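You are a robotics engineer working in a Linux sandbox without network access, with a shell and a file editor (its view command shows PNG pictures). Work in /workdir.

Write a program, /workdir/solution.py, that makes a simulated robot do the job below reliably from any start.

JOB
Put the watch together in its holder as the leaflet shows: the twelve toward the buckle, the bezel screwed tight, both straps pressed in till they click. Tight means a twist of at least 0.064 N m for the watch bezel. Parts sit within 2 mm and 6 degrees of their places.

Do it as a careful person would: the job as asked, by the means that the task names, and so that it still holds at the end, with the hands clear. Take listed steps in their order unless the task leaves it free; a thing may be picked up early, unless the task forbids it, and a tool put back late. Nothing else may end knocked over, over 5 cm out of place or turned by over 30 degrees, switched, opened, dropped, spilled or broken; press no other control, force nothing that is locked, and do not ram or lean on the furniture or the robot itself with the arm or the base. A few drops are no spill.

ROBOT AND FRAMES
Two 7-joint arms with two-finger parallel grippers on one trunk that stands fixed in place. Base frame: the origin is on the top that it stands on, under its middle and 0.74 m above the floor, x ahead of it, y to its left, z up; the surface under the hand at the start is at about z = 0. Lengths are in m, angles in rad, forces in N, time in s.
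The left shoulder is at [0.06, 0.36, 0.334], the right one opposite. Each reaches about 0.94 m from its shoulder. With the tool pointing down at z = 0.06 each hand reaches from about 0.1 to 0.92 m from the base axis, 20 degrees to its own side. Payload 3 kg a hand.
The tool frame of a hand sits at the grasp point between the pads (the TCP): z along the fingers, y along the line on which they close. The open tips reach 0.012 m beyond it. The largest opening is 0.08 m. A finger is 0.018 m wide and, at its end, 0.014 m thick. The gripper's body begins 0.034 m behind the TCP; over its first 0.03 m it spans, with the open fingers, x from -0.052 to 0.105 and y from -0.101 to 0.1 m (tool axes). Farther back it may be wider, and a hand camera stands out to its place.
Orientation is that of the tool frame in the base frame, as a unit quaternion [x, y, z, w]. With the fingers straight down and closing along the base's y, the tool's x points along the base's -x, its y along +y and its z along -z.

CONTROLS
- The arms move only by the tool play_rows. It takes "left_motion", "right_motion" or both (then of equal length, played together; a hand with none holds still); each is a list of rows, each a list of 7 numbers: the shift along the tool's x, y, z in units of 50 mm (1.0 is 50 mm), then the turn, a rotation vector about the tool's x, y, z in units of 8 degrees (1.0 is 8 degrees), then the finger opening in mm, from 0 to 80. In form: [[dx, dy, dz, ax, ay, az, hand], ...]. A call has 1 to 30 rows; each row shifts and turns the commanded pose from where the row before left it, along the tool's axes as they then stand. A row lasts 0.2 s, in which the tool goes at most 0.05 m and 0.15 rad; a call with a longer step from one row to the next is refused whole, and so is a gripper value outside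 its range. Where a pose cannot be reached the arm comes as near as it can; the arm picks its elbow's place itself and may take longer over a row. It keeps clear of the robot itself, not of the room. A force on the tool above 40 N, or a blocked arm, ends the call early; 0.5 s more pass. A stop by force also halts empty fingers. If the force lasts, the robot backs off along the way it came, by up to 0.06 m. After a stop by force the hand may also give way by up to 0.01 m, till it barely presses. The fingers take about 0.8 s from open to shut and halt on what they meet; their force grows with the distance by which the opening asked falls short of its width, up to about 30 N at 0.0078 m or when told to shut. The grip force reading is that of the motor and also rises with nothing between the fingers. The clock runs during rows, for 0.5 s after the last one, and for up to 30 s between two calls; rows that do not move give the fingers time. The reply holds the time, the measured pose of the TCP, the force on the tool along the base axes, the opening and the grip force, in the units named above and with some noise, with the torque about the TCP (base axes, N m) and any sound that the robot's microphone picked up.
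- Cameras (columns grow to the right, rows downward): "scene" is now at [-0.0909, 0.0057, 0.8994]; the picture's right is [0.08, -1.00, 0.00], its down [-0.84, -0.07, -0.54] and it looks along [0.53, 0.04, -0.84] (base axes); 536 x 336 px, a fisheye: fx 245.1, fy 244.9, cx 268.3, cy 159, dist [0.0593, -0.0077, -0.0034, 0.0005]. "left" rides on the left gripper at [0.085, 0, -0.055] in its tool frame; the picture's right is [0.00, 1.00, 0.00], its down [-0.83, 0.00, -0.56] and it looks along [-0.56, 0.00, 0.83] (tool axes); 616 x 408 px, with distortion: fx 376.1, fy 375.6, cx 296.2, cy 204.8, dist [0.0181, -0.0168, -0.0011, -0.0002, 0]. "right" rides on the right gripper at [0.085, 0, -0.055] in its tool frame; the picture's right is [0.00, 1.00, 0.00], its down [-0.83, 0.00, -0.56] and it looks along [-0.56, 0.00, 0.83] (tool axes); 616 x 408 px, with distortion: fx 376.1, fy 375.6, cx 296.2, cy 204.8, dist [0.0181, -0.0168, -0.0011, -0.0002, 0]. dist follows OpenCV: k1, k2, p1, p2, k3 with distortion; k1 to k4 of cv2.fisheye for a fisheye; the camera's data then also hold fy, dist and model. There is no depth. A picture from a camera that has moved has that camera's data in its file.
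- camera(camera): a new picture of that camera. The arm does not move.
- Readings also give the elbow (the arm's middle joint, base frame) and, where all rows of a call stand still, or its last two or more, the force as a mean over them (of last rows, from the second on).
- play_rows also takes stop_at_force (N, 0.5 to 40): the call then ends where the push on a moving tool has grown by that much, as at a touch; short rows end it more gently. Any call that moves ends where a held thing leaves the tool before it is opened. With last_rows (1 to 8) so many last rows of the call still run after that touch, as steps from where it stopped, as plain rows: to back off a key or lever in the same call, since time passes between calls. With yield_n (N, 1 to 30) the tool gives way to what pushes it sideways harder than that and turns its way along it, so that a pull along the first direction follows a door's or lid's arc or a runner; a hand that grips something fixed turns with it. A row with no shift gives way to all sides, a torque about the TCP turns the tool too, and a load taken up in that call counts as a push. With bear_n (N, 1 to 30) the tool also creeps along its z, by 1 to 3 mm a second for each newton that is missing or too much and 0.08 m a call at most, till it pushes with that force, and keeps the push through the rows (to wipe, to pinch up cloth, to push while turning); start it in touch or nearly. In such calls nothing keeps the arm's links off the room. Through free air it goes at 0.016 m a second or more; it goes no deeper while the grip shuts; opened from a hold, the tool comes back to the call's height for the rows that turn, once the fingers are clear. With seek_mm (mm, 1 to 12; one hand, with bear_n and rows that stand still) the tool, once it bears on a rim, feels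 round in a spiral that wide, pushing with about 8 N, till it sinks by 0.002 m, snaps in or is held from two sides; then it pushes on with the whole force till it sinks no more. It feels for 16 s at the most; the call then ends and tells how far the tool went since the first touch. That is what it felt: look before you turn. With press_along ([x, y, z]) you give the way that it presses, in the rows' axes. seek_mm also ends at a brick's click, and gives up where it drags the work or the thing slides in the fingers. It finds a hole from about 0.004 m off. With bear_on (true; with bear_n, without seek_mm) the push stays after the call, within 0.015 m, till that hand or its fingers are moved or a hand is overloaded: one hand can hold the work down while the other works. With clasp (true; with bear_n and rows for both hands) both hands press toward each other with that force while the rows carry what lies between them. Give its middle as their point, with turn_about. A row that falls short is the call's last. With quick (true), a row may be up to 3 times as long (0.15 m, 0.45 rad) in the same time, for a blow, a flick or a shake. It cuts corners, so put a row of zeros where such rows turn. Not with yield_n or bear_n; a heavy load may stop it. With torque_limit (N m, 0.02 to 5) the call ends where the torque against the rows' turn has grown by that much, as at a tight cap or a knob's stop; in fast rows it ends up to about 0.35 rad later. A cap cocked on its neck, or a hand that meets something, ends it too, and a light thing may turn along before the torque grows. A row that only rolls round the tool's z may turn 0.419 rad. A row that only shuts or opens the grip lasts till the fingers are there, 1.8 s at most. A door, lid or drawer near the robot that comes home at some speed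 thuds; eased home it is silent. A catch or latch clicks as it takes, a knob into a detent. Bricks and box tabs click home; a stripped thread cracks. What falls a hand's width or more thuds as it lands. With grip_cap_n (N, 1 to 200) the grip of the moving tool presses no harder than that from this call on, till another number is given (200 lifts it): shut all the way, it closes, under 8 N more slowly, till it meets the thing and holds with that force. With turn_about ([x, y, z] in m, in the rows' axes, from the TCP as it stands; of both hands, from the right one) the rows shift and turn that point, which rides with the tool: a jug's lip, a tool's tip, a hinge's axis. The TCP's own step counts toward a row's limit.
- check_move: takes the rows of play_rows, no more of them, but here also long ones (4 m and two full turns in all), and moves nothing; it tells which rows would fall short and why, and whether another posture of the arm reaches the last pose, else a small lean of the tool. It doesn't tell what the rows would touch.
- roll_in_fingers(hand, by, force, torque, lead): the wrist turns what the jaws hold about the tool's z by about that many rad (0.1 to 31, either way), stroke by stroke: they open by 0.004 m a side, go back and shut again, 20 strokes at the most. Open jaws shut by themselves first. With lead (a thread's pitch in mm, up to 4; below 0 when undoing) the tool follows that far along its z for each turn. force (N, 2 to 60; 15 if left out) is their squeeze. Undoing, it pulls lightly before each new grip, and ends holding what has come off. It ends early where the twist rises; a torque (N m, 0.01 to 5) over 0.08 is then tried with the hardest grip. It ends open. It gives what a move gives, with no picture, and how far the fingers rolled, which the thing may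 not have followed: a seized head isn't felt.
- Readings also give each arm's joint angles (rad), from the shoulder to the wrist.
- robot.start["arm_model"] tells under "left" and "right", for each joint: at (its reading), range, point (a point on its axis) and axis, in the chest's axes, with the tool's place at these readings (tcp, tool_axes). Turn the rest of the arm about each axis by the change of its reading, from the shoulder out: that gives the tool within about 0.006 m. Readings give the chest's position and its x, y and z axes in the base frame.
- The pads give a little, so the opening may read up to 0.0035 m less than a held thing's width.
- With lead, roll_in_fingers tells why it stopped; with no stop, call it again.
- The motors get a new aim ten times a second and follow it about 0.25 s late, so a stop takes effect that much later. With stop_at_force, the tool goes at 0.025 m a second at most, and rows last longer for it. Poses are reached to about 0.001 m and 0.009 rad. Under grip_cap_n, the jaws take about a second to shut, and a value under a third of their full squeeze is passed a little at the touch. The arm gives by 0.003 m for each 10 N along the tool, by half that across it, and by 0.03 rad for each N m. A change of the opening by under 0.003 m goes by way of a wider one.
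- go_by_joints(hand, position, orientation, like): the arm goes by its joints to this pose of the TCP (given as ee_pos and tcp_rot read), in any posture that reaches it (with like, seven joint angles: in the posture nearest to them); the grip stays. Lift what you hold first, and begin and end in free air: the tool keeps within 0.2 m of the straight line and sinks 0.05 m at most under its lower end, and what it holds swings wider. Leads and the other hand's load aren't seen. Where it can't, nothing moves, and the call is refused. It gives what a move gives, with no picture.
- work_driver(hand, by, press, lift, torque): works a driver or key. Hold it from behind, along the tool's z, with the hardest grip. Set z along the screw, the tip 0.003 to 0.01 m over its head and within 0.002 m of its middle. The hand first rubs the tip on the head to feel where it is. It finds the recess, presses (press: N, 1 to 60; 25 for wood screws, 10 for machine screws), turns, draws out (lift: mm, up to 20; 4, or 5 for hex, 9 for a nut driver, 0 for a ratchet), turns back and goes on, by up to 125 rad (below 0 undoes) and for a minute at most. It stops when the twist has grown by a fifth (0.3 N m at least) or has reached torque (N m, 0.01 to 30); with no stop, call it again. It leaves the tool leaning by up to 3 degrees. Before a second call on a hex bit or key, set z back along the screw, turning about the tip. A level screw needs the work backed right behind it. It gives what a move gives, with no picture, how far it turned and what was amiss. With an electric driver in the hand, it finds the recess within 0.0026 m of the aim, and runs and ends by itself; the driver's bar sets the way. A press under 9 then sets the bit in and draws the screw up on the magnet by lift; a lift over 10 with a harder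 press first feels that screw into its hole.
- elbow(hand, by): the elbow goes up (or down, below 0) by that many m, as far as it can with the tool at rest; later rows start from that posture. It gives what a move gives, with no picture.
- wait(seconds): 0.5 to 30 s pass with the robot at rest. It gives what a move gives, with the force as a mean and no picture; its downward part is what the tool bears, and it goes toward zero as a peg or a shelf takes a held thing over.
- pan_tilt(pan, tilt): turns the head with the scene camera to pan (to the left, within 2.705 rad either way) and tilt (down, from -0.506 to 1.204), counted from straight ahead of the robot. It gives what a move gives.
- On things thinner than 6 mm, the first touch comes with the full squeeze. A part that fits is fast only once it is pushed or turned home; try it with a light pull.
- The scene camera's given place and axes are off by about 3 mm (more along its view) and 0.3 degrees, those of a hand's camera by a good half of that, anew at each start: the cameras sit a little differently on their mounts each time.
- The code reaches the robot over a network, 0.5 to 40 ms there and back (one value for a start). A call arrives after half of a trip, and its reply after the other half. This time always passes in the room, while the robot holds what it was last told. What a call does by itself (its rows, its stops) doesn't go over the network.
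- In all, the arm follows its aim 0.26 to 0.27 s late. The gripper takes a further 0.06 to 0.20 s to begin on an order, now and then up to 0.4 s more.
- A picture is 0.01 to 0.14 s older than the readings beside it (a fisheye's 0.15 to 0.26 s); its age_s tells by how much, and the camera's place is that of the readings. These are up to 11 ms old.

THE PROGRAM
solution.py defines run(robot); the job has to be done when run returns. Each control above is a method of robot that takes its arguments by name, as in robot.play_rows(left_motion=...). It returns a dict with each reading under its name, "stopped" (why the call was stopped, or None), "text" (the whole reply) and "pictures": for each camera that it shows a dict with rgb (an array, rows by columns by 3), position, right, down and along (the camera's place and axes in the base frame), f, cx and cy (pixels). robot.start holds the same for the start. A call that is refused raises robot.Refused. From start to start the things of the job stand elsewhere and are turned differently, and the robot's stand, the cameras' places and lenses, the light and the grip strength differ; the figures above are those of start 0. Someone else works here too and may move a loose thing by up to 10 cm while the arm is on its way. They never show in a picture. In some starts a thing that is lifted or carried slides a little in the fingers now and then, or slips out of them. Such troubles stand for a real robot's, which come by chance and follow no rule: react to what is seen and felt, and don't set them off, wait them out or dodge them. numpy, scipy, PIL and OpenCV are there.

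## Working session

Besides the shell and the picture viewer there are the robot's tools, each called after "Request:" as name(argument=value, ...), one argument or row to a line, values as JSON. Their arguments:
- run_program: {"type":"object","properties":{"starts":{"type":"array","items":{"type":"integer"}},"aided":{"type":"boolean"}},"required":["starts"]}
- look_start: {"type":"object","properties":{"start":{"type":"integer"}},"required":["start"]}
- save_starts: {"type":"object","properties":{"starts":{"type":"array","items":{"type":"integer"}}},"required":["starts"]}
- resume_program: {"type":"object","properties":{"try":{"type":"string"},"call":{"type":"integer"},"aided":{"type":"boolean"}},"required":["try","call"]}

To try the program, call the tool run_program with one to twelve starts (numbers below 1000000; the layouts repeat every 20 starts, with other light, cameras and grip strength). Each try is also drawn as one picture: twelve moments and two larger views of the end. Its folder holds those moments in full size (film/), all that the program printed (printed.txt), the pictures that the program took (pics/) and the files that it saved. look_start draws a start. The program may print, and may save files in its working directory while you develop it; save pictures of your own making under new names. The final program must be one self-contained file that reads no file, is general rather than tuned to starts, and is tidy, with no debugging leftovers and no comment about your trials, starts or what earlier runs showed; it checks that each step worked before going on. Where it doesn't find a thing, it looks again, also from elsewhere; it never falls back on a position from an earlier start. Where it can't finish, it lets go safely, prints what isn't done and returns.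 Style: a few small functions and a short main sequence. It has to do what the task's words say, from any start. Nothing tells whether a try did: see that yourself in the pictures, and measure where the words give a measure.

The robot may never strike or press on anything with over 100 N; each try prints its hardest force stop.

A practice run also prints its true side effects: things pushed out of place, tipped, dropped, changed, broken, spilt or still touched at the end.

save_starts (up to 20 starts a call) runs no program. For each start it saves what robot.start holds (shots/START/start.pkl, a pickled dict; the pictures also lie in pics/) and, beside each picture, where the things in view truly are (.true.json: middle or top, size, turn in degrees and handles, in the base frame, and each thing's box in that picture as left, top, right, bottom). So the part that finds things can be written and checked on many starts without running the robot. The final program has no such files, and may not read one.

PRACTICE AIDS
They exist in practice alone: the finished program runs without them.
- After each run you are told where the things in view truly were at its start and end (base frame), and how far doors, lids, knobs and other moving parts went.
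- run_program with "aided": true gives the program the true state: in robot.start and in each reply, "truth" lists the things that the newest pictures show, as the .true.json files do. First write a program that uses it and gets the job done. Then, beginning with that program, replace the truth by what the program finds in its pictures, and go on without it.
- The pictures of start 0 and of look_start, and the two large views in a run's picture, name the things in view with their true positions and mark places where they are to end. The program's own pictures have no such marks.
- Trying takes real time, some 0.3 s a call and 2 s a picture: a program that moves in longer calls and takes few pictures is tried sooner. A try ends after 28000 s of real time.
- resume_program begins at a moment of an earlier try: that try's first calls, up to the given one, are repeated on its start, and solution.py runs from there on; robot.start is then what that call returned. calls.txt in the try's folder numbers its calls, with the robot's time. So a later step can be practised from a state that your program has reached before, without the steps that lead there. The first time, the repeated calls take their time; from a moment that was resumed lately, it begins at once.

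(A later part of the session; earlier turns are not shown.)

View /workdir/runs/027_start33/pics/010_right.png

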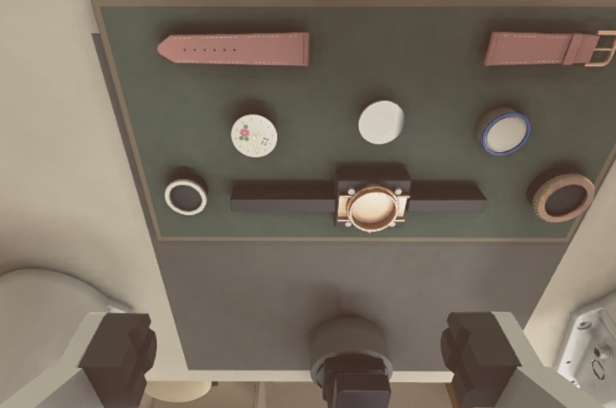

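View /workdir/runs/027_start33/film.png

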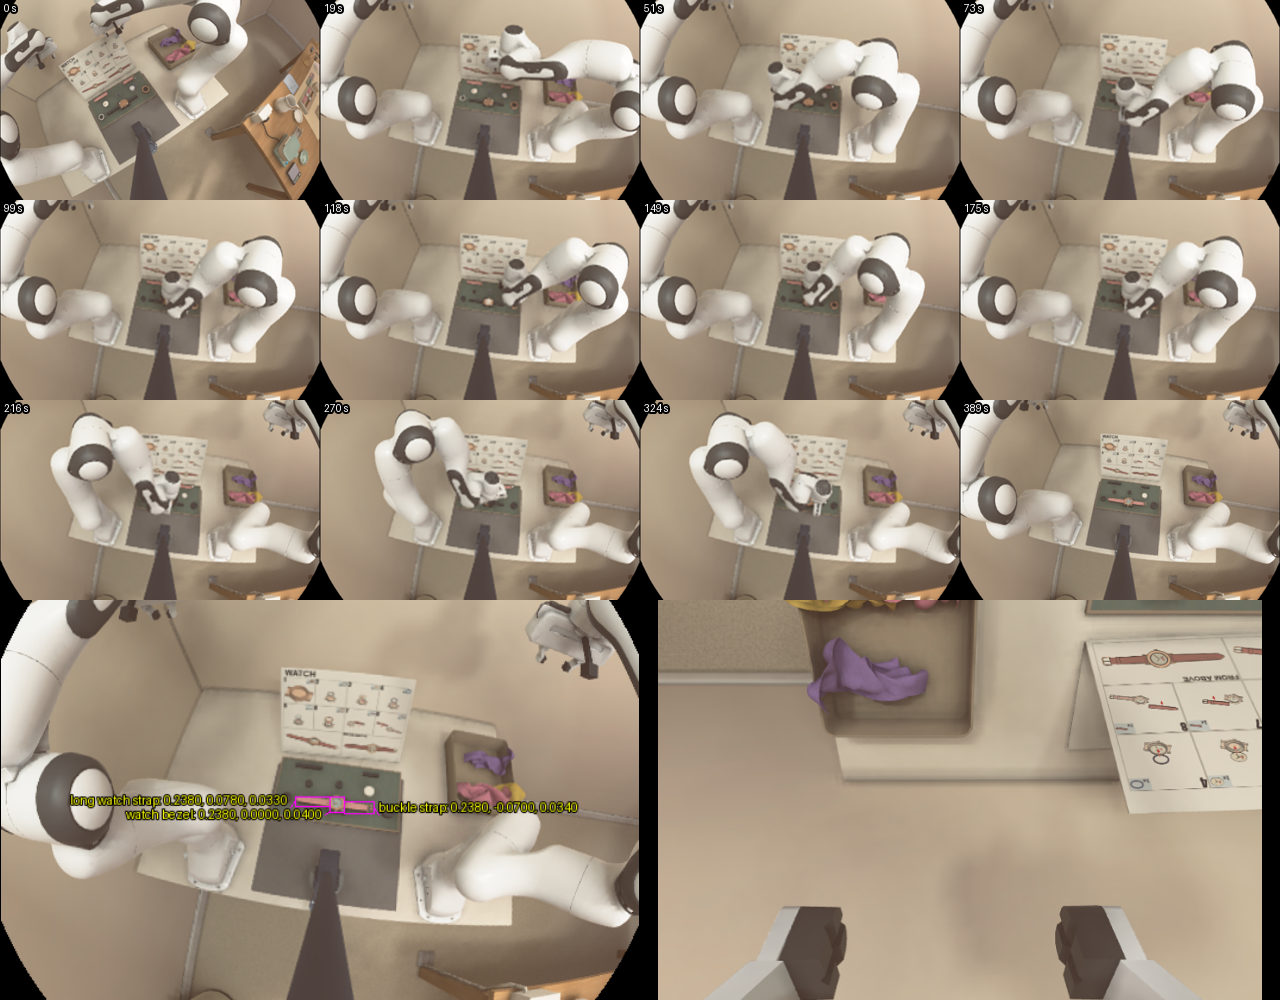

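```bash
cd /workdir; cut -c1-200 runs/027_start33/log.txt | head -230
```

```text
[  0    0s]   fit OPEN_PADS [ 500.2 -157.7  344.6   -0.    -0.     0. ] q=0.96 moved [ 0.9  0.1  1.2] [-0. -0.  0.] q0=0.37
[  0    0s]   fit OPEN_PADS [565.9 246.8 352.7   0.1  -0.   -0.1] q=0.96 moved [ 0.3 -0.5 -0.4] [ 0.1 -0.  -0.1] q0=0.90
[  4    5s] > come
[  5    9s] > survey
[ 10   14s] > search case
[ 10   14s] < search [238.2  -0.   40.6   0.1   0.1 -90. ]
[ 15   24s]   fit CASE [238.   -0.1  40.9   0.    0.  -89.9] q=0.93 moved [-0.1 -0.1  0.3] [ 0.   0.   0.1] q0=0.93
[ 15   24s] > search spacer ring
[ 15   24s] < search [243.2 164.9  22.5   0.6   0.7 -89.9] [302.8  99.9  23.2   1.4   3.7 -89.9]
[ 15   24s] > search movement
[ 15   24s] < search [ 303.1  100.1   22.3    0.6    2.4 -113.6] [ 242.7  164.3   21.6    0.2    2.1    0.3]
[ 15   24s] > search dial rim
[ 15   24s] < search [303.5 -99.8  23.2  -0.9   1.  -89.9]
[ 15   24s] > search bezel
[ 15   24s] < search [ 243.1 -168.7   21.6    1.7   -0.1  -89.9] [ 246.  -165.6   25.9    2.5   -0.3  -89.9]
[ 15   24s] > search buckle strap
[ 15   24s] < search [367.5 -67.1  21.6  -0.4   0.6 -89.9] [371.3 -58.2  39.9   3.8  -4.5 -90.8]
[ 15   24s] > search long strap
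[ 15   24s] < search [ 367.3   57.2   21.7    1.3    3.3   89.8] [370.8  50.3  37.9   1.7  -6.9  89.4]
[ 15   24s] > search glass
[ 15   24s] < search [313.    0.2  21.2  -0.2   1.9 -89.9] [215.6  -9.   -5.6   5.7  -6.3 -89.9]
[ 20   43s]   fit SPACER [243.1 165.2  22.5   0.4  -0.1 -89.9] q=0.93 moved [-0.1  0.4  0. ] [-0.3 -0.8 -0. ] q0=0.93
[ 20   43s] > pick_up spacer ring
[ 23   47s]     feel right 1 calls, err [ 0.4 -0.1  0.3] at [ 243.1  164.8   33.2    0.2    0.    90.2] 
[ 23   47s]     settle right 0 calls, err [ 0.4 -0.1  0.3] at [ 243.1  164.8   33.2    0.2    0.    90.2] 
[ 24   49s]     grip 0 0.0358 11.1 [-0.3, -0.2, -0.2] right [ 1.2  0.6  0.   2.2 -0.   0.4 -0.3]
[ 25   52s]         truth movement spacer ring [242. 165.  83. -90.   0.]
[ 25   52s] > drop_in spacer ring
[ 26   55s]         truth movement spacer ring [238.  -1.  82. -90.   0.]
[ 28   56s]         truth movement spacer ring [238.  -1.  70. -90.   0.]
[ 30   57s]         truth movement spacer ring [238.   0.  62. -90.   1.]
[ 32   58s]         truth movement spacer ring [238.   0.  55. -90.   0.]
[ 34   59s]         truth movement spacer ring [239.  -1.  82. -90.   0.]
[ 36   60s]         truth movement spacer ring [285.  21.  82. -90.   0.]
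[ 38   63s]         truth movement spacer ring [183.  20.  83. -90.   0.]
[ 39   63s]   fit CASE [237.9  -0.2  40.6   0.    0.  -90. ] q=0.93 moved [-0.1 -0.1 -0.3] [ 0.  0. -0.] q0=0.92
[ 39   63s]   fit SPACER IN HAND q=0.31 moved [-0.6  0.2  3.4] [-1.2 -0.  -0. ] q0=0.23
[ 40   65s]         truth movement spacer ring [239.   0.  55. -90.   0.]
[ 40   65s]     settle right 0 calls, err [-0.3 -1.1  0.6] at [239.1  -0.3  62.5  -0.1  -0.2  90.1] 
[ 41   67s]         truth movement spacer ring [238.   0.  50. -90.   0.]
[ 41   67s]     settle right 0 calls, err [-0.2  0.5 -0.5] at [237.5  -0.4  57.6  -0.2   0.3  90.2] 
[ 42   68s]         truth movement spacer ring [238.  -1.  46. -90.   0.]
[ 42   68s]     feel right 1 calls, err [ 0.3  0.6  0.4] at [237.4  -0.9  53.7  -0.2   0.3  90.2] 
[ 42   68s]     settle right 0 calls, err [ 0.3  0.6  0.4] at [237.4  -0.9  53.7  -0.2   0.3  90.2] 
[ 43   69s]         truth movement spacer ring [238.   0.  34. -90.   0.]
[ 43   69s]     grip 46.0 0.0459 0.1 [0.1, 0.3, 0.8] right [ 1.1  0.2  0.   2.7 -0.   0.2 -0.4]
[ 44   70s] > looks_seated spacer ring
[ 49   73s]   fit CASE [237.9  -0.2  40.9   0.    0.  -89.9] q=0.93 moved [ 0.   0.   0.3] [ 0.  0.  0.] q0=0.93
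[ 49   73s]   fit SPACER_INSET [237.6  -0.2  30.5  -2.4   2.3 -89.9] q=0.51 moved [-0.3 -0.  -1.4] [-2.4  2.3  0. ] q0=0.47
[ 49   73s] < looks_seated True
[ 54   76s]   fit DIAL [ 303.2  100.    23.2   -0.1    0.4 -114.3] q=0.94 moved [ 0.1 -0.1  0.9] [-0.7 -2.  -0.8] q0=0.88
[ 54   76s] > pick_up movement
[ 57   80s]     feel right 1 calls, err [-0.4  0.2 -0.2] at [303.1 100.4  36.4  -0.1   0.3  80.6] 
[ 57   80s]     settle right 0 calls, err [-0.4  0.2 -0.2] at [303.1 100.4  36.4  -0.1   0.3  80.6] 
[ 58   82s]     grip 0 0.0352 10.4 [0.4, -0.4, 0.1] right [ 1.1  0.5 -0.   2.3  0.   0.4 -0.3]
[ 59   84s]         truth watch movement [ 303.  100.   79. -115.    0.]
[ 59   84s] > drop_in movement
[ 60   87s]         truth watch movement [238.   0.  78. -90.   0.]
[ 62   88s]         truth watch movement [238.  -1.  68. -90.   0.]
[ 64   89s]         truth watch movement [238.   0.  59. -91.   0.]
[ 66   90s]         truth watch movement [237.   0.  51. -90.   0.]
[ 68   91s]         truth watch movement [238.   0.  80. -90.   0.]
[ 70   93s]         truth watch movement [277.  32.  79. -90.   0.]
[ 72   95s]         truth watch movement [181.   6.  79. -90.   0.]
[ 73   95s]   fit CASE [237.9   0.   40.7   0.    0.  -89.9] q=0.94 moved [-0.1  0.2 -0.2] [ 0.   0.   0.1] q0=0.93
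[ 73   95s]   fit DIAL IN HAND q=0.71 moved [-0.9  0.2  1. ] [ 0.3  0.2  0.6] q0=0.66
[ 74   97s]         truth watch movement [238.  -1.  53. -90.   1.]
[ 74   97s]     settle right 0 calls, err [ 0.7  0.1 -0.6] at [238.1  -1.2  63.9   0.5   0.3 105.7] 
[ 75   99s]         truth watch movement [238.  -1.  47. -90.   0.]
[ 75   99s]     settle right 0 calls, err [-0.4 -0.1 -0.4] at [238.   -0.1  57.7   0.    0.3 105.7] 
[ 76  100s]         truth watch movement [238.  -1.  43. -90.   0.]
[ 76  100s]     feel right 1 calls, err [-0.3  0.   0.4] at [237.9  -0.2  53.9   0.    0.3 105.7] 
[ 76  100s]     settle right 0 calls, err [-0.3  0.   0.4] at [237.9  -0.2  53.9   0.    0.3 105.7] 
[ 77  101s]         truth watch movement [238.   0.  35. -89.   0.]
[ 77  101s]     grip 46.0 0.0462 0.1 [-0.2, 0.2, 0.1] right [ 1.1  0.2  0.   2.7 -0.   0.2 -0.7]
[ 78  103s] > looks_seated movement
[ 83  106s]   fit CASE [238.1   0.   40.9   0.    0.  -89.9] q=0.93 moved [ 0.2  0.   0.2] [ 0.   0.  -0.1] q0=0.92
[ 83  106s]   fit DIAL_INSET [238.2   0.2  31.7  -2.7   0.1 -88.2] q=0.79 moved [ 0.2  0.2 -0.2] [-2.7  0.1  1.7] q0=0.75
[ 83  106s] < looks_seated True
[ 88  109s]   fit RIM [302.9 -99.8  22.7   0.6   0.1 -89.9] q=0.85 moved [-0.6  0.1 -0.5] [ 1.5 -0.8 -0. ] q0=0.79
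[ 88  109s] > pick_up dial rim
[ 91  113s]     feel right 1 calls, err [-0.5 -0.3 -0.1] at [303.2 -99.3  32.8   0.6   0.4  90.2] 
[ 91  113s]     settle right 0 calls, err [-0.5 -0.3 -0.1] at [303.2 -99.3  32.8   0.6   0.4  90.2] 
[ 92  115s]     grip 0 0.0359 9.9 [0.1, -1.5, 0.6] right [ 0.9  0.3 -0.   2.8  0.1  0.1 -0.9]
[ 93  118s]         truth dial rim [303. -99.  82. -90.   1.]
[ 93  118s] > drop_in dial rim
[ 94  120s]         truth dial rim [238.   0.  82. -90.   2.]
[ 96  121s]         truth dial rim [237.   0.  69. -90.   1.]
[ 98  122s]         truth dial rim [238.  -1.  62. -90.   2.]
[100  123s]         truth dial rim [238.   0.  54. -90.   1.]
[102  124s]         truth dial rim [238.   0.  81. -90.   1.]
[104  126s]         truth dial rim [285.  18.  82. -90.   1.]
[106  128s]         truth dial rim [184.  19.  81. -90.   1.]
[107  128s]   fit CASE [238.   -0.1  41.3   0.    0.  -89.9] q=0.93 moved [-0.  -0.1  0.4] [ 0.  0. -0.] q0=0.93
[107  128s]   fit RIM IN HAND q=0.67 moved [-0.6 -0.   0.8] [ 1.1  0.7 -0. ] q0=0.57
[108  130s]         truth dial rim [237.   0.  55. -90.   0.]
[108  130s]     settle right 0 calls, err [-1.   0.8  1. ] at [ 237.4    0.7   62.9    0.4    0.7   89.7] 
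[109  132s]         truth dial rim [238.  -1.  50. -90.   0.]
[109  132s]     settle right 0 calls, err [ 0.3  0.4 -0.1] at [237.8  -0.6  58.    0.9   0.9  90.2] 
[110  133s]         truth dial rim [238.  -1.  46. -90.   0.]
[110  133s]     feel right 1 calls, err [ 0.1  0.1  0.3] at [238.1  -0.4  54.6   0.6   1.1  90.2] 
[110  133s]     settle right 0 calls, err [ 0.1  0.1  0.3] at [238.1  -0.4  54.6   0.6   1.1  90.2] 
[111  134s]         truth dial rim [238.   0.  38. -90.   0.]
[111  134s]     grip 46.0 0.046 0.0 [0.3, -0.2, -0.2] right [ 1.1  0.2  0.1  2.7  0.   0.2 -0.5]
[112  136s] > looks_seated dial rim
[117  138s]   fit CASE [238.   -0.2  41.3   0.    0.  -90. ] q=0.93 moved [-0.1 -0.1  0.1] [ 0.  0. -0.] q0=0.93
[117  138s]   fit RIM [238.    0.4  37.2  -1.5   0.8 -90. ] q=0.90 moved [ 0.1  0.6 -0.1] [-1.5  0.8  0. ] q0=0.84
[117  138s] < looks_seated True
[122  142s]   fit GLASS [313.2  -0.1  22.7   0.3   0.2 -89.9] q=0.94 moved [ 0.2 -0.2  1.5] [ 0.5 -1.7 -0. ] q0=0.82
[122  142s] > pick_up glass
[125  146s]     feel right 1 calls, err [ 0.4 -1.  -0. ] at [314.2  -0.5  32.7   0.2   0.   90.3] 
[126  147s]     settle right 1 calls, err [-0.4  0.2 -0. ] at [ 313.     0.3   32.7    0.2    0.    90.3] 
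[127  148s]     grip 0 0.0354 9.8 [0.1, 0.2, -1.1] right [ 1.   0.4 -0.   2.6  0.1  0.2 -0.7]
[128  151s]         truth watch glass [313.   0.  81. -90.   0.]
[128  151s] > drop_in glass
[129  153s]         truth watch glass [238.  -1.  82. -90.   0.]
[131  154s]         truth watch glass [238.  -1.  69. -90.   1.]
[133  155s]         truth watch glass [237.   0.  61. -90.   1.]
[135  156s]         truth watch glass [238.   0.  54. -90.   1.]
[137  157s]         truth watch glass [238.   0.  82. -90.   1.]
[139  159s]         truth watch glass [284.  19.  82. -90.   1.]
[141  161s]         truth watch glass [186.  20.  81. -90.   1.]
[142  161s]   fit CASE [237.9  -0.4  41.2   0.    0.  -89.9] q=0.93 moved [-0.1 -0.2 -0.1] [ 0.  0.  0.] q0=0.93
[142  161s]   fit GLASS IN HAND q=0.87 moved [ 0.   0.2 -0.1] [-0.5  0.3  0. ] q0=0.86
[143  163s]         truth watch glass [238.   0.  55. -90.   0.]
[143  163s]     settle right 0 calls, err [-0.6  0.2  0. ] at [237.5   0.2  63.7   0.2  -0.5  89.8] 
[144  165s]         truth watch glass [238.   0.  49. -90.   0.]
[144  165s]     settle right 0 calls, err [-0.5  0.2 -0.1] at [237.5   0.1  57.8   0.2  -0.   89.8] 
[145  166s]         truth watch glass [238.  -1.  47. -90.   0.]
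[145  166s]     feel right 1 calls, err [ 0.5 -0.1 -0.4] at [237.8  -0.9  55.1   0.2  -0.5  89.8] 
[145  166s]     settle right 0 calls, err [ 0.5 -0.1 -0.4] at [237.8  -0.9  55.1   0.2  -0.5  89.8] 
[146  167s]         truth watch glass [238.   0.  40. -91.   0.]
[146  167s]     grip 46.0 0.0463 0.0 [-0.2, -0.3, 0.0] right [ 1.1  0.2 -0.   2.7 -0.   0.2 -0.4]
[147  168s] > feels_seated glass
[152  171s]   fit CASE [238.   -0.2  41.1   0.    0.  -90. ] q=0.93 moved [ 0.1  0.2 -0.2] [ 0.   0.  -0.1] q0=0.93
[153  173s]     settle right 0 calls, err [-0.1  0.1 -0.1] at [237.9  -0.1  66.2  -0.3   0.   89.8] 
[154  175s]     settle right 0 calls, err [-0.1  0.1  0.6] at [237.9  -0.1  59.5   0.2   0.   90.4] 
[155  177s]     play_rows stopped in row 9 (right hand): the force on the tool changed by as much as was asked; the commanded pose now l HEARD None [238.1  -0.2  53.8] [-0.1, -0.9, 1.0]  [ 1.1  0.2  0
[155  177s]     feel right 1 calls, err [-0.  -0.1 -3.7] at [238.1  -0.2  53.8   0.2  -0.   89.8] True
[157  180s]     grip 60 0.0601 0.0 [0.1, 0.8, -0.1] right [ 1.1  0.1  0.   2.7 -0.   0.3 -0.4]
[157  180s] < feels_seated True
[159  185s] > come
[165  191s]   fit BEZEL [ 243.  -168.4   22.1   -0.9   -0.4  -89.9] q=0.88 moved [-0.   0.3  0.5] [-2.6 -0.3 -0. ] q0=0.85
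[165  191s] > pick_up bezel
[168  194s]     feel left 1 calls, err [ 0.7  1.   0.8] at [ 243.9 -167.6   36.6   -0.4   -0.4  -90.3] 
[169  196s]     settle left 1 calls, err [ 0.3 -0.1  0.5] at [ 242.8 -168.    36.9   -0.4   -0.4  -90.3] 
[170  197s]     grip 0 0.0473 15.3 [-0.8, -0.6, 0.0] left [ 1.1  0.6  0.1  2.2 -0.2  0.4 -0.2]
[171  199s]         truth watch bezel [ 243. -168.   79.  -90.    0.]
[171  199s] > screw_on bezel
[172  202s]         truth watch bezel [238.   0.  81. -90.   1.]
[174  203s]         truth watch bezel [238.   0.  67. -90.   1.]
[176  204s]         truth watch bezel [238.   0.  59. -90.   1.]
[178  205s]         truth watch bezel [238.   0.  52. -91.   1.]
[180  207s]         truth watch bezel [238.   0.  79. -90.   1.]
[182  208s]         truth watch bezel [183. -20.  80. -91.   1.]
[184  210s]         truth watch bezel [285. -22.  80. -90.   1.]
[185  210s]   fit CASE [238.    0.2  41.1   0.    0.  -89.9] q=0.94 moved [-0.1  0.4  0. ] [ 0.   0.   0.2] q0=0.92
[185  210s]   fit BEZEL IN HAND q=0.25 moved [ 0.6 -0.2 -0.1] [-0.2  4.7  0. ] q0=0.13
[186  213s]         truth watch bezel [237.   0.  54. -90.   1.]
[186  213s]     settle left 0 calls, err [-0.2 -0.7  0.1] at [237.1   0.3  64.1   0.6   0.1 -90.3] 
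[187  214s]         truth watch bezel [239.   1.  48. -90.   1.]
[191  218s]     settle left 4 calls, err [-0.4 -0.1  0.7] at [237.7   0.1  57.5   0.6   0.1 -90.3] 
[192  221s]         truth watch bezel [238.   0.  42. -90.   0.]
[193  228s]     roll_in_fingers  HEARD None [ 237.7    0.5   50.3] [0.4, -0.1, -0.4] 2.199 [ 0.3  0.4  0.6  2.6 -0.8  0.3 -2.1]
[193  228s]         truth watch bezel [ 238.    0.   42.  144.    0.]
[195  243s]     roll_in_fingers  HEARD None [237.6  -0.4  50. ] [0.2, -0.2, 0.3] 2.199 [ 0.4  0.3  0.5  2.7 -0.7  0.3 -1.1]
[195  243s]         truth watch bezel [ 238.    0.   41.   18.    0.]
[197  257s]     roll_in_fingers  HEARD None [237.8  -0.1  49.6] [0.6, -0.5, -0.2] 2.199 [ 0.4  0.3  0.6  2.7 -0.7  0.3 -1.1]
[197  257s]         truth watch bezel [ 238.    0.   41. -108.    0.]
[199  270s]     roll_in_fingers  HEARD None [238.3  -0.6  50.1] [-0.1, 0.0, 0.3] 2.199 [ 0.4  0.3  0.5  2.7 -0.7  0.3 -1.1]
[199  270s]         truth watch bezel [238.  -1.  41. 126.   0.]
[201  284s]     roll_in_fingers  HEARD None [237.8  -0.7  49.8] [0.5, -0.5, 0.5] 2.199 [ 0.4  0.3  0.6  2.6 -0.7  0.3 -1.1]
[201  284s]         truth watch bezel [ 238.    0.   40.    0.    0.]
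[203  305s]     roll_in_fingers the twist at the wrist rose to the torque asked for HEARD None [237.8  -0.6  49.2] [0.5, -0.4, -0.2] 1.571 [ 0.5  0.3  0.5  2.7 -0.6  0.2 -0.8]
[203  305s]         truth watch movement [238.   0.  34. -85.   0.]
[203  305s]         truth dial rim [238.   0.  38. -86.   0.]
[203  305s]         truth watch glass [238.  -1.  40. -88.   0.]
[203  305s]         truth watch bezel [238.   0.  40. -88.   0.]
[204  307s] > looks_seated bezel
[209  310s]   fit CASE [238.2  -0.4  41.1   0.    0.  -89.1] q=0.86 moved [ 0.2 -0.6 -0. ] [ 0.   0.   0.8] q0=0.80
[209  310s]   fit BEZEL_INSET [238.3  -1.   35.2   0.7  -0.3 -89.1] q=0.69 moved [ 0.1 -0.6 -0.9] [ 0.7 -0.3 -0. ] q0=0.62
[209  310s] < looks_seated True
[214  314s]   fit BUCKLE_STRAP [366.6 -67.3  21.3  -0.2  -0.1 -89.7] q=0.86 moved [-0.9 -0.2 -0.3] [ 0.3 -0.7  0.2] q0=0.54
[214  314s] > pick_up buckle strap
[217  318s]     feel left 1 calls, err [ 0.5 -0.  -0.3] at [364.1 -90.8  31.9  -0.1 -11.7 -89.4] 
[217  318s]     settle left 0 calls, err [ 0.5 -0.  -0.3] at [364.1 -90.8  31.9  -0.1 -11.7 -89.4] 
[218  319s]     grip 0 0.0197 17.4 [-0.2, 0.2, 0.1] left [ 0.7  0.6  0.2  2.2 -0.8  0.4  0.1]
[219  321s]         truth buckle strap [ 366. -113.   82.  -89.    1.]
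[219  321s] > press_in buckle strap
[220  324s]         truth buckle strap [240. -71.  81. -88.   1.]
[222  325s]         truth buckle strap [239. -72.  70. -88.   1.]
[224  326s]         truth buckle strap [240. -71.  62. -88.   1.]
[226  327s]         truth buckle strap [239. -72.  54. -88.   1.]
[228  328s]         truth buckle strap [239. -72.  82. -88.   1.]
[230  330s]         truth buckle strap [177. -44.  82. -88.   1.]
[232  332s]         truth buckle strap [275. -42.  82. -88.   1.]
[233  332s]   fit CASE [238.3  -0.3  41.1   0.    0.  -89.2] q=0.85 moved [ 0.1  0.1 -0. ] [ 0.   0.  -0.1] q0=0.85
[233  332s]   fit BUCKLE_STRAP IN HAND q=0.85 moved [-1.8 -1.1  1.3] [ 0.3 -2.7 -1.7] q0=0.72
[234  335s]         truth buckle strap [239. -70.  47. -89.   3.]
[234  335s]     settle left 0 calls, err [-0.1 -0.2  0.7] at [236.7 -47.9  56.2   2.8 -11.8 -90.4] 
[235  336s]         truth buckle strap [239. -71.  41. -89.   3.]
[237  338s]     settle left 2 calls, err [ 0.4  0.1  0.1] at [236.8 -47.4  50.9   2.8 -11.8 -90.4] 
[238  339s]         truth buckle strap [239. -70.  38. -89.   3.]
[240  341s]     settle left 2 calls, err [ 0.4 -0.1  0.5] at [236.7 -47.4  46.9   2.8 -11.8 -90.4] 
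[241  343s]     play_rows stopped in row 7 (left hand): the force on the tool changed by as much as was asked; the commanded pose now li HEARD snap [236.2 -48.4  41.3] [0.6, -0.6, -1.3]  [ 0.8  0.4  0
[241  343s]         truth buckle strap [238. -70.  34. -90.   1.]
[241  343s]     feel left 1 calls, err [-0.5 -0.  -2.5] at [236.2 -48.4  41.3   2.7 -11.9 -90.3] True
[242  344s]     grip 30 0.0303 0.0 [1.1, -0.2, 0.3] left [ 0.8  0.4  0.3  2.5 -0.9  0.4  0.4]
[243  346s] > looks_seated buckle strap
[248  348s]   fit CASE [238.1  -0.4  40.7   0.    0.  -89.4] q=0.87 moved [-0.2 -0.2 -0.3] [ 0.   0.  -0.2] q0=0.83
[248  348s]   fit BUCKLE_STRAP [238.1 -24.   30.9   0.5  -1.8 -89.2] q=0.75 moved [-0.2  1.7  0.2] [ 0.5 -1.8  0.2] q0=0.61
[248  348s] < looks_seated True
[253  352s]   fit LONG_STRAP [367.2  58.   21.3   0.3  -0.7  90.1] q=0.91 moved [-0.1  0.8 -0.5] [-1.  -4.1  0.4] q0=0.63
[253  352s] > pick_up long strap
[256  355s]     feel left 1 calls, err [ 0.2 -0.1 -0. ] at [364.5  82.2  31.6  -0.  -12.7 -90. ] 
[256  355s]     settle left 0 calls, err [ 0.2 -0.1 -0. ] at [364.5  82.2  31.6  -0.  -12.7 -90. ] 
[257  357s]         truth long watch strap [367. 111.  24. -91.   4.]
[257  357s]     grip 0 0.02 17.2 [0.6, 0.1, 0.1] left [ 0.6  0.4 -0.   2.6 -1.4  0.1  0.4]
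[258  359s]         truth long watch strap [367. 111.  82. -91.   4.]
[258  359s] > press_in long strap
[259  362s]         truth long watch strap [236.  77.  82. -90.   5.]
[261  363s]         truth long watch strap [238.  78.  70. -90.   5.]
[263  364s]         truth long watch strap [237.  78.  62. -90.   5.]
[265  365s]         truth long watch strap [237.  77.  54. -90.   5.]
[267  366s]         truth long watch strap [237.  77.  83. -90.   5.]
[269  368s]         truth long watch strap [175.   8.  81. -90.   5.]
[271  370s]         truth long watch strap [274.  10.  82. -90.   5.]
[272  370s]   fit CASE [238.4  -0.4  40.9   0.    0.  -89.5] q=0.82 moved [ 0.3  0.   0.2] [ 0.   0.  -0.1] q0=0.82
[272  370s]   fit LONG_STRAP IN HAND q=0.90 moved [-0.5 -0.9  0. ] [ 3.2 -1.5  0.3] q0=0.76
[273  374s]         truth long watch strap [237.  79.  50. -89.   2.]
```

```bash
cd /workdir; cut -c1-230 runs/028_start33/printed.txt | head -60; grep -h "let go\|trouble\|not at" runs/026_*/printed.txt | cut -c1-200
```

```text
start 287 [237.5  -0.7  49.5] [-0.4  0.2] -30 [0.0, 0.6, 0.0] [0.03, 0.02, 0.01] 0.0702  None
     [('movement', [238, -1, 34], -90.0, 0), ('ch bezel', [238, -1, 40], 0.0, 0), ('tch case', [236, -1, 35], -90.0, 0), ('ch board', [288, 0, 18], -90.0, 0)]
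grip 289 [237.7  -0.7  49.4] [-0.2  0.3] -30 [0.1, -0.8, 0.2] [0.04, -0.04, 0.0] 0.0465  None
     [('movement', [238, -1, 34], -91.0, 0), ('ch bezel', [238, -1, 40], 0.0, 0), ('tch case', [236, -1, 35], -91.0, 0), ('ch board', [288, 0, 18], -90.0, 0)]
turn 290 [237.7  -0.8  49.4] [-0.1  0.3] -38 [-0.1, 0.3, -0.6] [0.0, 0.03, -0.01] 0.0465  None
     [('movement', [238, -1, 34], -91.0, 0), ('ch bezel', [238, -1, 40], -8.0, 0), ('tch case', [236, -1, 35], -91.0, 0), ('ch board', [288, 0, 18], -90.0, 0)]
turn 291 [237.7  -0.7  49.4] [-0.1  0.2] -46 [1.4, 0.7, 1.7] [-0.01, -0.03, 0.07] 0.0465  None
     [('movement', [238, -1, 34], -91.0, 0), ('ch bezel', [238, -1, 40], -15.0, 0), ('tch case', [236, -1, 35], -91.0, 0), ('ch board', [288, 0, 18], -90.0, 0)]
turn 292 [237.7  -0.6  49.4] [0.  0.3] -54 [1.1, -0.1, 0.0] [-0.04, 0.0, 0.02] 0.0465  None
     [('movement', [238, -1, 34], -91.0, 0), ('ch bezel', [238, -1, 40], -24.0, 0), ('tch case', [236, -1, 35], -91.0, 0), ('ch board', [288, 0, 18], -90.0, 0)]
turn 293 [237.8  -0.7  49.3] [0.  0.3] -62 [-0.7, 0.9, 0.5] [-0.01, 0.01, -0.02] 0.0465  None
     [('movement', [238, -1, 34], -91.0, 0), ('ch bezel', [238, -1, 40], -31.0, 0), ('tch case', [236, -1, 35], -91.0, 0), ('ch board', [288, 0, 18], -90.0, 0)]
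turn 294 [237.8  -0.7  49.3] [0.  0.3] -70 [0.5, -1.1, 0.6] [-0.02, 0.01, -0.04] 0.0465  None
     [('movement', [238, -1, 34], -91.0, 0), ('ch bezel', [238, -1, 40], -39.0, 0), ('tch case', [236, -1, 35], -91.0, 0), ('ch board', [288, 0, 18], -90.0, 0)]
turn 295 [237.8  -0.7  49.3] [0.1 0.3] -78 [-0.3, 0.2, 0.2] [0.01, -0.01, 0.03] 0.0465  None
     [('movement', [238, -1, 34], -91.0, 0), ('ch bezel', [238, -1, 40], -48.0, 0), ('tch case', [236, -1, 35], -91.0, 0), ('ch board', [288, 0, 18], -90.0, 0)]
turn 296 [237.5  -0.6  49.3] [0.1 0.2] -86 [1.5, -0.2, -0.4] [-0.01, -0.02, 0.02] 0.0465  None
     [('movement', [238, -1, 34], -90.0, 0), ('ch bezel', [238, -1, 40], -55.0, 0), ('tch case', [236, -1, 35], -90.0, 0), ('ch board', [288, 0, 18], -90.0, 0)]
turn 297 [237.7  -0.5  49.3] [0.2 0.2] -94 [0.5, 0.9, 0.6] [0.01, 0.03, 0.02] 0.0465  None
     [('movement', [238, 0, 34], -90.0, 0), ('ch bezel', [238, -1, 40], -63.0, 0), ('tch case', [236, -1, 35], -90.0, 0), ('ch board', [288, 0, 18], -90.0, 0)]
turn 298 [237.9  -0.5  49.3] [-0.1  0.2] -102 [0.2, 0.4, 0.4] [-0.04, 0.03, 0.01] 0.0465  None
     [('movement', [238, -1, 34], -91.0, 0), ('ch bezel', [238, -1, 40], -71.0, 0), ('tch case', [236, -1, 35], -91.0, 0), ('ch board', [288, 0, 18], -90.0, 0)]
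turn 299 [237.9  -0.5  49.2] [-0.1  0.2] -110 [0.2, 0.2, 0.2] [-0.01, 0.03, 0.09] 0.0465  None
     [('movement', [238, -1, 34], -91.0, 0), ('ch bezel', [238, -1, 40], -79.0, 0), ('tch case', [236, -1, 35], -91.0, 0), ('ch board', [288, 0, 18], -90.0, 0)]
turn 300 [237.9  -0.6  49.2] [-0.   0.3] -118 [-0.3, -0.2, 0.1] [0.01, 0.02, 0.08] 0.0464  None
     [('movement', [238, -1, 34], -91.0, 0), ('ch bezel', [238, -1, 40], -85.0, 0), ('tch case', [236, -1, 35], -91.0, 0), ('ch board', [288, 0, 18], -90.0, 0)]
turn 301 [237.9  -0.6  49.2] [-0.1  0.2] -125 [0.5, -0.5, 0.3] [0.02, 0.01, 0.04] 0.0464 stopped in row 2 (left hand): the torque grew by t None
     [('movement', [238, -1, 34], -91.0, 0), ('ch bezel', [238, -1, 40], -91.0, 0), ('tch case', [236, -1, 35], -91.0, 0), ('ch board', [288, 0, 18], -90.0, 0)]
more 302 [238.3  -0.3  49.2] [-0.   0.3] -127 [0.6, 1.5, -0.3] [-0.01, -0.02, 0.33] 0.0464  None
     [('movement', [238, -1, 34], -91.0, 0), ('ch bezel', [238, -1, 40], -91.0, 0), ('tch case', [236, -1, 35], -91.0, 0), ('ch board', [288, 0, 18], -90.0, 0)]
more 303 [238.4  -0.4  49.2] [0.  0.3] -129 [-0.3, 0.4, -0.8] [0.02, 0.0, 0.33] 0.0466  None
     [('movement', [238, -1, 34], -91.0, 0), ('ch bezel', [238, -1, 40], -91.0, 0), ('tch case', [236, -1, 35], -91.0, 0), ('ch board', [288, 0, 18], -90.0, 0)]
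more 304 [238.3  -0.5  49.2] [0.  0.3] -132 [0.1, -0.1, 0.5] [0.01, 0.01, 0.26] 0.0469  None
     [('movement', [238, -1, 34], -91.0, 0), ('ch bezel', [238, -1, 40], -91.0, 0), ('tch case', [236, -1, 35], -91.0, 0), ('ch board', [288, 0, 18], -90.0, 0)]
open 305 [238.3  -0.5  49.2] [0.  0.3] -132 [0.7, 0.4, -0.4] [-0.01, -0.01, 0.0] 0.0699  None
     [('movement', [238, -1, 34], -91.0, 0), ('ch bezel', [238, -1, 40], -91.0, 0), ('tch case', [236, -1, 35], -91.0, 0), ('ch board', [288, 0, 18], -90.0, 0)]
spacer ring let go at [  0.1  30.7] -> (array([-0.1, 41.1, 36. ]), -90.0, 10)
movement let go at [ 4.4  5.7] -> (array([ 32.9,  29.1,  23. ]), -94.0, 58)
dial rim let go at [  7.2 -13.1] -> (array([ 21.9, -25.9,  24. ]), -103.0, 52)
glass let go at [ 60.3   0.6] -> (array([ 73.9,   0.1,  24. ]), -90.0, 0)
bezel let go at [   4.  -100.5] -> (array([   4.9, -112.9,   24. ]), -92.0, 30)
buckle strap let go at [ 60.8 -44.6] -> (array([ 69.9, -89.9,  27. ]), -96.0, 0)
long strap let go at [ 16.   29.3] -> (array([ 36.9,  75.1,  17. ]), -70.0, 35)
spacer ring let go at [   3.1  133.6] -> (array([   2.8,  147.8,   21. ]), -89.0, 33)
movement let go at [ 25.8  40.2] -> (array([ 33.8,  52.8,  12. ]), -102.0, 0)
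dial rim let go at [ 65.6 -99.6] -> (array([  65.8, -100.2,   24. ]), -90.0, 1)
glass let go at [ 52.5   1. ] -> (array([56.8, -4.2, 20. ]), -100.0, 33)
bezel let go at [ 0.4 -0.4] -> (array([ -0.2, -17.2,  41. ]), -90.0, 17)
buckle strap let go at [107.1 -61. ] -> (array([ 109.8, -109.2,   12. ]), -89.0, 0)
long strap let go at [ 46.2  36.7] -> (array([ 36.8,  81.8,  15. ]), -58.0, 10)
spacer ring let go at [  3.8  77.8] -> (array([  2.1,  89.9,  33. ]), -90.0, 0)
movement let go at [ 12.3  19.7] -> (array([ 33.1,  33.9,  23. ]), -86.0, 57)
dial rim let go at [ 42.2 -67.2] -> (array([ 50.1, -81.1,  19. ]), -100.0, 29)
glass let go at [ 0.1 -0.2] -> (array([13.1, -1.1, 42. ]), -90.0, 0)
bezel let go at [  3.  -61.9] -> (array([  2.1, -71.1,  35. ]), -90.0, 0)
buckle strap let go at [ 21.9 -32.4] -> (array([ 46.1, -79.1,  18. ]), -105.0, 133)
long strap let go at [ 98.6  49.8] -> (array([  98.1,  106.9,   11. ]), -79.0, 0)
spacer ring let go at [  2.1  95.3] -> (array([   1.9,  108.2,   33. ]), -90.0, 0)
movement let go at [ 24.9  39.7] -> (array([ 31.9,  49.2,  12. ]), -102.0, 0)
dial rim let go at [ 61.2 -93.7] -> (array([ 67.9, -99.8,  24. ]), -92.0, 7)
glass let go at [-0.4  2.2] -> (array([-0.1,  0.2, 33. ]), -92.0, 0)
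bezel let go at [   4.5 -159.9] -> (array([   3.9, -167.8,   27. ]), -90.0, 0)
buckle strap let go at [  0.8 -24.5] -> (array([  4.9, -71.8,  35. ]), -89.0, 4)
long strap let go at [ 76.7  44.1] -> (array([ 85.9,  97.2,  18. ]), -87.0, 44)
```

```bash
cd /workdir; cat dev/mk.py dev/t23.py; cut -c1-220 runs/025_start108/log.txt | sed -n 1,120p
```

```text
# labelled samples: (kind, tag, [ (picture, frame, tool, opening) ], true frame)
from ld import *
out=[]
def pack(s, hand=False):
    p={k:v for k,v in s['pic'].items() if k!='truth'}; p['rgb']=cv2.imencode('.png',p['rgb'])[1]
    if hand: return (p, s['mount'], np.eye(4), s['opening'])
    return (p, s['view'].frame, s['tool'], s['opening'])
for k in STARTS:
    S,B=load(k)
    for tag in EDG:
        V=[s for s in S if s['tag']==tag]
        if V: out.append(('stand',tag,[pack(s) for s in V[:2]],truef(B,tag),k))
TAG=dict(SPACER='spacer',DIAL='movement',RIM='rim',GLASS='glass',BEZEL='bezel',BUCKLE_STRAP='buckle',LONG_STRAP='long')
NAME=dict(zip(['spacer ring','movement','dial rim','glass','bezel','buckle strap','long strap'],TAG.values()))
SEAT=dict(spacer=pose(z=-.009),movement=pose(z=-.009),rim=pose(z=-.004),glass=pose(z=-.002),bezel=pose(z=-.005))
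for run in sys.argv[1:]:
    S, view = shots(run); case=None; last=None
    for s in S:
        if s.get('fit')=='CASE': case=s['frame']; last=s['views']
        if s.get('hand') and (s['fit'] in('SPACER','BEZEL') or s['q']>0.5):
            g=s['guess'].copy()
            if 'STRAP' in s['fit']: g=s['frame']
            else: g[1,3]=0
            for i in s['views']: view(i); out.append(('hand',TAG[s['fit']],[pack(S[i],True)],g,run))
        if 'hover' in s:
            g=s['held'].copy(); g[1,3]=0
            if 'strap' in s['hover']: g=s['refit']
            for i in s['views'][:3]: view(i); out.append(('hand',NAME[s['hover']],[pack(S[i],True)],g,run))
        if s.get('fit') in TAG and not s['hand'] and s['views']!=last and s['q']>0.8 and abs(s['frame'][2,3]-0.022)<0.002 and s['frame'][2,2]>0.99 and '120' not in run or 0:
            tag=TAG[s['fit']]; B=np.round((place(case)+[0.05,0,0]-[0.0005,0,0])/0.0125)*0.0125*[1,1,0]+[0.0005,0,0]
            [view(i) for i in s['views']]
            if s['n']<200: out.append(('stand',tag,[pack(S[i]) for i in s['views']],truef(B,tag),run))
        if s.get('fit') in ('SPACER_INSET','DIAL_INSET','BEZEL_INSET','RIM') and s['views']==last and not s['hand'] and s['q']>0.45:
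            tag=dict(SPACER_INSET='spacer',DIAL_INSET='movement',BEZEL_INSET='bezel',RIM='rim')[s['fit']]
            [view(i) for i in s['views']]
            out.append(('inset',tag,[pack(S[i]) for i in s['views']],at_height(case,0.041)@SEAT[tag],run))
pickle.dump(out,open('set.pkl','wb'))
import collections; print(sorted(collections.Counter((o[0],o[1]) for o in out).items()))
from t20 import *
for tag in ('spacer','movement','rim','glass','bezel','buckle','long'): evaluate(tag,tag,EDG[tag])
evaluate('case','case',CASE,('stand',))
for tag,E in dict(spacer=SPACER_INSET,movement=DIAL_INSET,rim=RIM,bezel=BEZEL).items():
    for other in ('spacer','movement','rim','bezel'):
        R=[]
        for V,f,_ in samples('inset',other):
            f=at_height(f,dict(spacer=.032,movement=.032,rim=.037,bezel=.036)[tag])
            g,q=fit(E,V,f,within(0.7,(0,0,3*(tag in ORI))))
            R.append(np.r_[place(inverse(f)@g)*1000, split(inverse(f)@g)[1]/DEG,q])
        R=np.array(R); print(tag.ljust(9),'on',other.ljust(9),R.mean(0),'max',np.abs(R[:,:4]).max(0),'q',R[:,4].min().round(2),R[:,4].max().round(2))
[  0    0s]   fit OPEN_PADS [480.7 -52.8 265.5   0.1  -0.   -0. ] q=0.94 moved [-1.4  1.2  0.8] [ 0.1 -0.  -0. ] q0=0.57
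[  0    0s]   fit OPEN_PADS [515.  432.8 291.9   0.1   0.   -0.1] q=0.96 moved [-0.2  2.   2.4] [ 0.1  0.  -0.1] q0=0.09
[  6    8s] > come
[  7   12s] > survey
[ 12   18s] > search case
[ 12   18s] < search [237.   99.5  39.8   0.3   0.2 -90.1] [ 243.4  -74.5   34.4   10.1   -5.5 -118.6]
[ 17   26s]   fit CASE [238.1  99.8  41.    0.    0.  -89.9] q=0.94 moved [ 1.1  0.3  1.2] [ 0.   0.   0.2] q0=0.56
[ 17   26s] > search spacer ring
[ 17   26s] < search [241.4 265.2  21.2   0.6   1.  -89.9] [301.4 200.4  21.6   2.1   4.  -89.9]
[ 17   26s] > search movement
[ 17   26s] < search [ 301.5  200.4   20.8    1.1    2.2 -114.9] [240.7 266.1  19.2   2.    2.1 -61. ]
[ 17   26s] > search dial rim
[ 17   26s] < search [302.7  -0.5  21.8  -1.2   1.8 -89.9]
[ 17   26s] > search bezel
[ 17   26s] < search [241.6 -69.8  20.5   1.7   0.1 -89.9] [245.1 -66.5  25.1   2.8  -0.2 -89.9]
[ 17   26s] > search buckle strap
[ 17   26s] < search [366.4  31.9  18.5  -1.1   1.1 -89.6] [370.1  39.5  34.9   3.3  -1.3 -90.5]
[ 17   26s] > search long strap
[ 17   26s] < search [ 366.2  157.5   19.1    2.3    4.    89.8] [ 362.5  165.     2.2    2.1    4.8   89.9]
[ 17   26s] > search glass
[ 17   26s] < search [312.2  99.8  20.7  -1.3   1.2 -89.9] [213.8  91.2  -7.    5.4  -6.  -89.9]
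[ 26   46s]   fit SPACER [243.  265.   22.9   0.8  -0.3 -89.9] q=0.97 moved [ 1.6 -0.2  1.7] [ 0.3 -1.3 -0. ] q0=0.67
[ 26   46s] > pick_up spacer ring
[ 29   50s]     feel right 1 calls, err [ 0.7  0.4 -1.1] at [242.6 264.2  35.    0.3  -0.3  90. ] 
[ 31   52s]     settle right 2 calls, err [ 0.6  0.5 -0. ] at [242.5 264.3  33.9   0.3  -0.3  90. ] 
[ 32   54s]     grip 0 0.0359 5.9 [-0.7, -1.1, 0.0] right [ 1.3  0.7  0.   1.8 -0.   0.6 -0.3]
[ 33   56s]         truth movement spacer ring [241. 264.  81. -98.   0.]
[ 33   56s] > drop_in spacer ring
[ 35   58s]         truth movement spacer ring [ 283.  121.   81. -101.    0.]
[ 37   61s]         truth movement spacer ring [ 184.  119.   81. -101.    0.]
[ 38   61s]   fit CASE [238.   99.7  41.    0.    0.  -89.9] q=0.94 moved [-0.1 -0.1 -0. ] [ 0.  0.  0.] q0=0.94
[ 38   61s]   fit SPACER IN HAND q=0.32 moved [ 0.8  0.1  1.1] [ 0.4 -4.2  0. ] q0=0.26
[ 39   63s]         truth movement spacer ring [ 238.  100.   54. -101.    0.]
[ 39   63s]     settle right 0 calls, err [-0.3 -0.7  0.4] at [238.2  99.6  63.2   0.   -0.2  90. ] 
[ 40   64s]         truth movement spacer ring [ 237.  100.   48. -101.    1.]
[ 40   64s]     settle right 0 calls, err [-0.5  0.7  0.3] at [236.8  99.8  57.3  -0.5  -0.2  90.5] 
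[ 41   66s]         truth movement spacer ring [ 239.  101.   46. -101.    1.]
[ 41   66s]     feel right 1 calls, err [-0.9 -1.2 -0.9] at [238.7 100.2  55.5  -0.6  -0.1  90. ] 
[ 42   66s]         truth movement spacer ring [ 237.   99.   46. -101.    1.]
[ 42   66s]     settle right 1 calls, err [ 0.2  0.4 -0.7] at [237.1  99.1  55.3  -0.6  -0.1  90. ] 
[ 43   67s]         truth movement spacer ring [ 238.  100.   34. -102.    0.]
[ 43   67s]     grip 46.0 0.0456 0.0 [0.5, 0.0, -0.3] right [ 1.2  0.4  0.   2.4 -0.   0.4 -0.4]
[ 44   69s] > looks_seated spacer ring
[ 49   71s]   fit CASE [238.2  99.8  40.9   0.    0.  -89.8] q=0.94 moved [ 0.2  0.1 -0.1] [ 0.  0.  0.] q0=0.94
[ 49   71s]   fit SPACER_INSET [237.8  99.8  30.4  -2.6   2.7 -89.8] q=0.58 moved [-0.4 -0.  -1.5] [-2.6  2.7  0. ] q0=0.48
[ 49   71s] < looks_seated True
[ 54   75s]   fit DIAL [ 303.   200.4   22.2    0.4    0.2 -114.4] q=0.95 moved [ 1.4  0.   1.4] [-0.7 -2.   0.5] q0=0.52
[ 54   75s] > pick_up movement
[ 57   79s]     feel right 1 calls, err [-0.8 -0.6  2. ] at [ 303.9  200.9   33.1    0.2    0.3   65.7] 
[ 60   82s]     settle right 3 calls, err [-0.3  0.4  0.1] at [ 302.8  200.8   35.1    0.2    0.3   65.7] 
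[ 61   84s]     grip 0 0.036 2.8 [0.9, -0.4, 0.1] right [ 1.2  0.7 -0.1  2.   0.1  0.5 -0. ]
[ 62   86s]         truth watch movement [ 304.  201.   83. -115.    0.]
[ 62   86s] > drop_in movement
[ 64   89s]     play_rows stopped in row 9 (right hand): the held thing left the tool; the commanded pose is now the measured one HEARD None [ 286.9   96.6   86.9] [0.7, 0.0, 0.3]  [ 1.2  0.3 -0.1  2.4  0.1  0.4 -0.1]
[ 64   89s]         truth watch movement [ 297.   82.   19. -120.   38.]
[ 64   89s] > drop_in movement
[ 67   90s]         truth watch glass [301.  91.  21. -68.  40.]
[ 69   91s]   fit CASE [238.2 100.   40.7   0.    0.  -89.8] q=0.92 moved [-0.   0.2 -0.3] [ 0.  0. -0.] q0=0.91
[ 69   91s]   fit DIAL IN HAND q=-0.00 moved [-0.2 -0.  -0.2] [ 0.1  0.2 -0. ] q0=0.00
[ 71   94s]     settle right 1 calls, err [ 0.4 -0.5  0.9] at [238.4 100.   62.3  -0.2  -0.   90.2] 
[ 73   96s]     settle right 1 calls, err [ 0.  -0.2  0.4] at [238.1 100.4  56.8  -0.2  -0.   90.2] 
[ 74   98s]     feel right 1 calls, err [ 0.  -0.2 -0.7] at [238.1 100.4  54.9  -0.2  -0.   90.2] 
[ 74   98s]     settle right 0 calls, err [ 0.  -0.2 -0.7] at [238.1 100.4  54.9  -0.2  -0.   90.2] 
[ 75   99s]     grip 46.0 0.0465 0.0 [0.0, -1.3, -0.6] right [ 1.2  0.4  0.   2.4 -0.   0.4 -0.4]
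[ 76  100s] > looks_seated movement
[ 81  103s]   fit CASE [238.1  99.7  41.    0.    0.  -89.9] q=0.94 moved [-0.  -0.3  0.4] [ 0.   0.  -0.1] q0=0.93
[ 81  103s]   fit DIAL_INSET [237.8 100.5  29.8  -2.5  -3.5 -94.1] q=0.29 moved [-0.3  0.8 -2.2] [-2.4 -3.6 -4.1] q0=0.18
[ 81  103s] < looks_seated False
[ 86  106s]   fit DIAL [ 300.1  196.7   23.6   -2.7   -4.5 -117.4] q=0.03 moved [-2.8 -3.7  1.4] [-3.  -4.7 -3. ] q0=-0.00
[ 86  106s]   fit DIAL [ 296.2  202.3   19.5  -17.3   22.5 -124.5] q=0.08 moved [-6.8  1.8 -2.6] [-19.7  20.8  -9.8] q0=-0.00
[ 86  106s] > survey
[ 92  114s] > search movement
[ 92  114s] < search [ 297.3   82.6   16.2   27.1  -24.7 -123.3] [303.2   0.2  20.    0.6  -0.4 171.5]
[ 97  124s]   fit DIAL [ 297.7   82.9   16.1   26.9  -25.6 -122.8] q=0.90 moved [ 0.5  0.2 -0.1] [-0.3 -1.1  0.2] q0=0.87
[ 97  124s] > pick_up movement
[ 99  127s]     play_rows stopped in row 9 (right hand): the force on the tool passed its limit at 40 N (the readings are from after the HEARD None [ 295.1   76.6   47.6] [2.4, -1.2, 1.1]  [ 1.5  0.5 -0.4  2.5 -0.3 -0.1 
[100  128s] > looks_seated movement
[105  132s]   fit CASE [237.9 100.3  40.8   0.    0.  -89.8] q=0.93 moved [-0.2  0.5 -0.2] [ 0.   0.   0.1] q0=0.88
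[105  132s]   fit DIAL_INSET [237.4 101.1  29.6  -2.6  -3.3 -92.8] q=0.28 moved [-0.5  0.9 -2.3] [-2.5 -3.4 -3. ] q0=0.17
[105  132s] < looks_seated False
[110  135s]   fit DIAL [ 297.4   82.6   16.4   26.7  -25.8 -123.1] q=0.92 moved [-0.3 -0.3  0.3] [-0.1 -0.  -0.3] q0=0.90
[110  135s] > pick_up movement
[113  139s]     play_rows stopped in row 2 (right hand): the force on the tool changed by as much as was asked; the commanded pose now l HEARD None [ 294.9   81.3   47.5] [0.2, 0.6, 1.1]  [ 1.5  0.5 -0.5  2.5 -0.4 -0.1  
[113  139s]     feel right 1 calls, err [ -7.7  -2.2 -17.3] at [294.9  81.3  47.5  11.4 -15.6  55.5] True
[114  140s] > looks_seated movement
[119  144s]   fit CASE [238.   99.7  41.1   0.    0.  -89.9] q=0.93 moved [ 0.1 -0.6  0.3] [ 0.   0.  -0.1] q0=0.86
[119  144s]   fit DIAL_INSET [237.4 100.3  30.   -2.9  -2.7 -93.9] q=0.28 moved [-0.6  0.6 -2.1] [-2.8 -2.8 -3.9] q0=0.18
[119  144s] < looks_seated False
```

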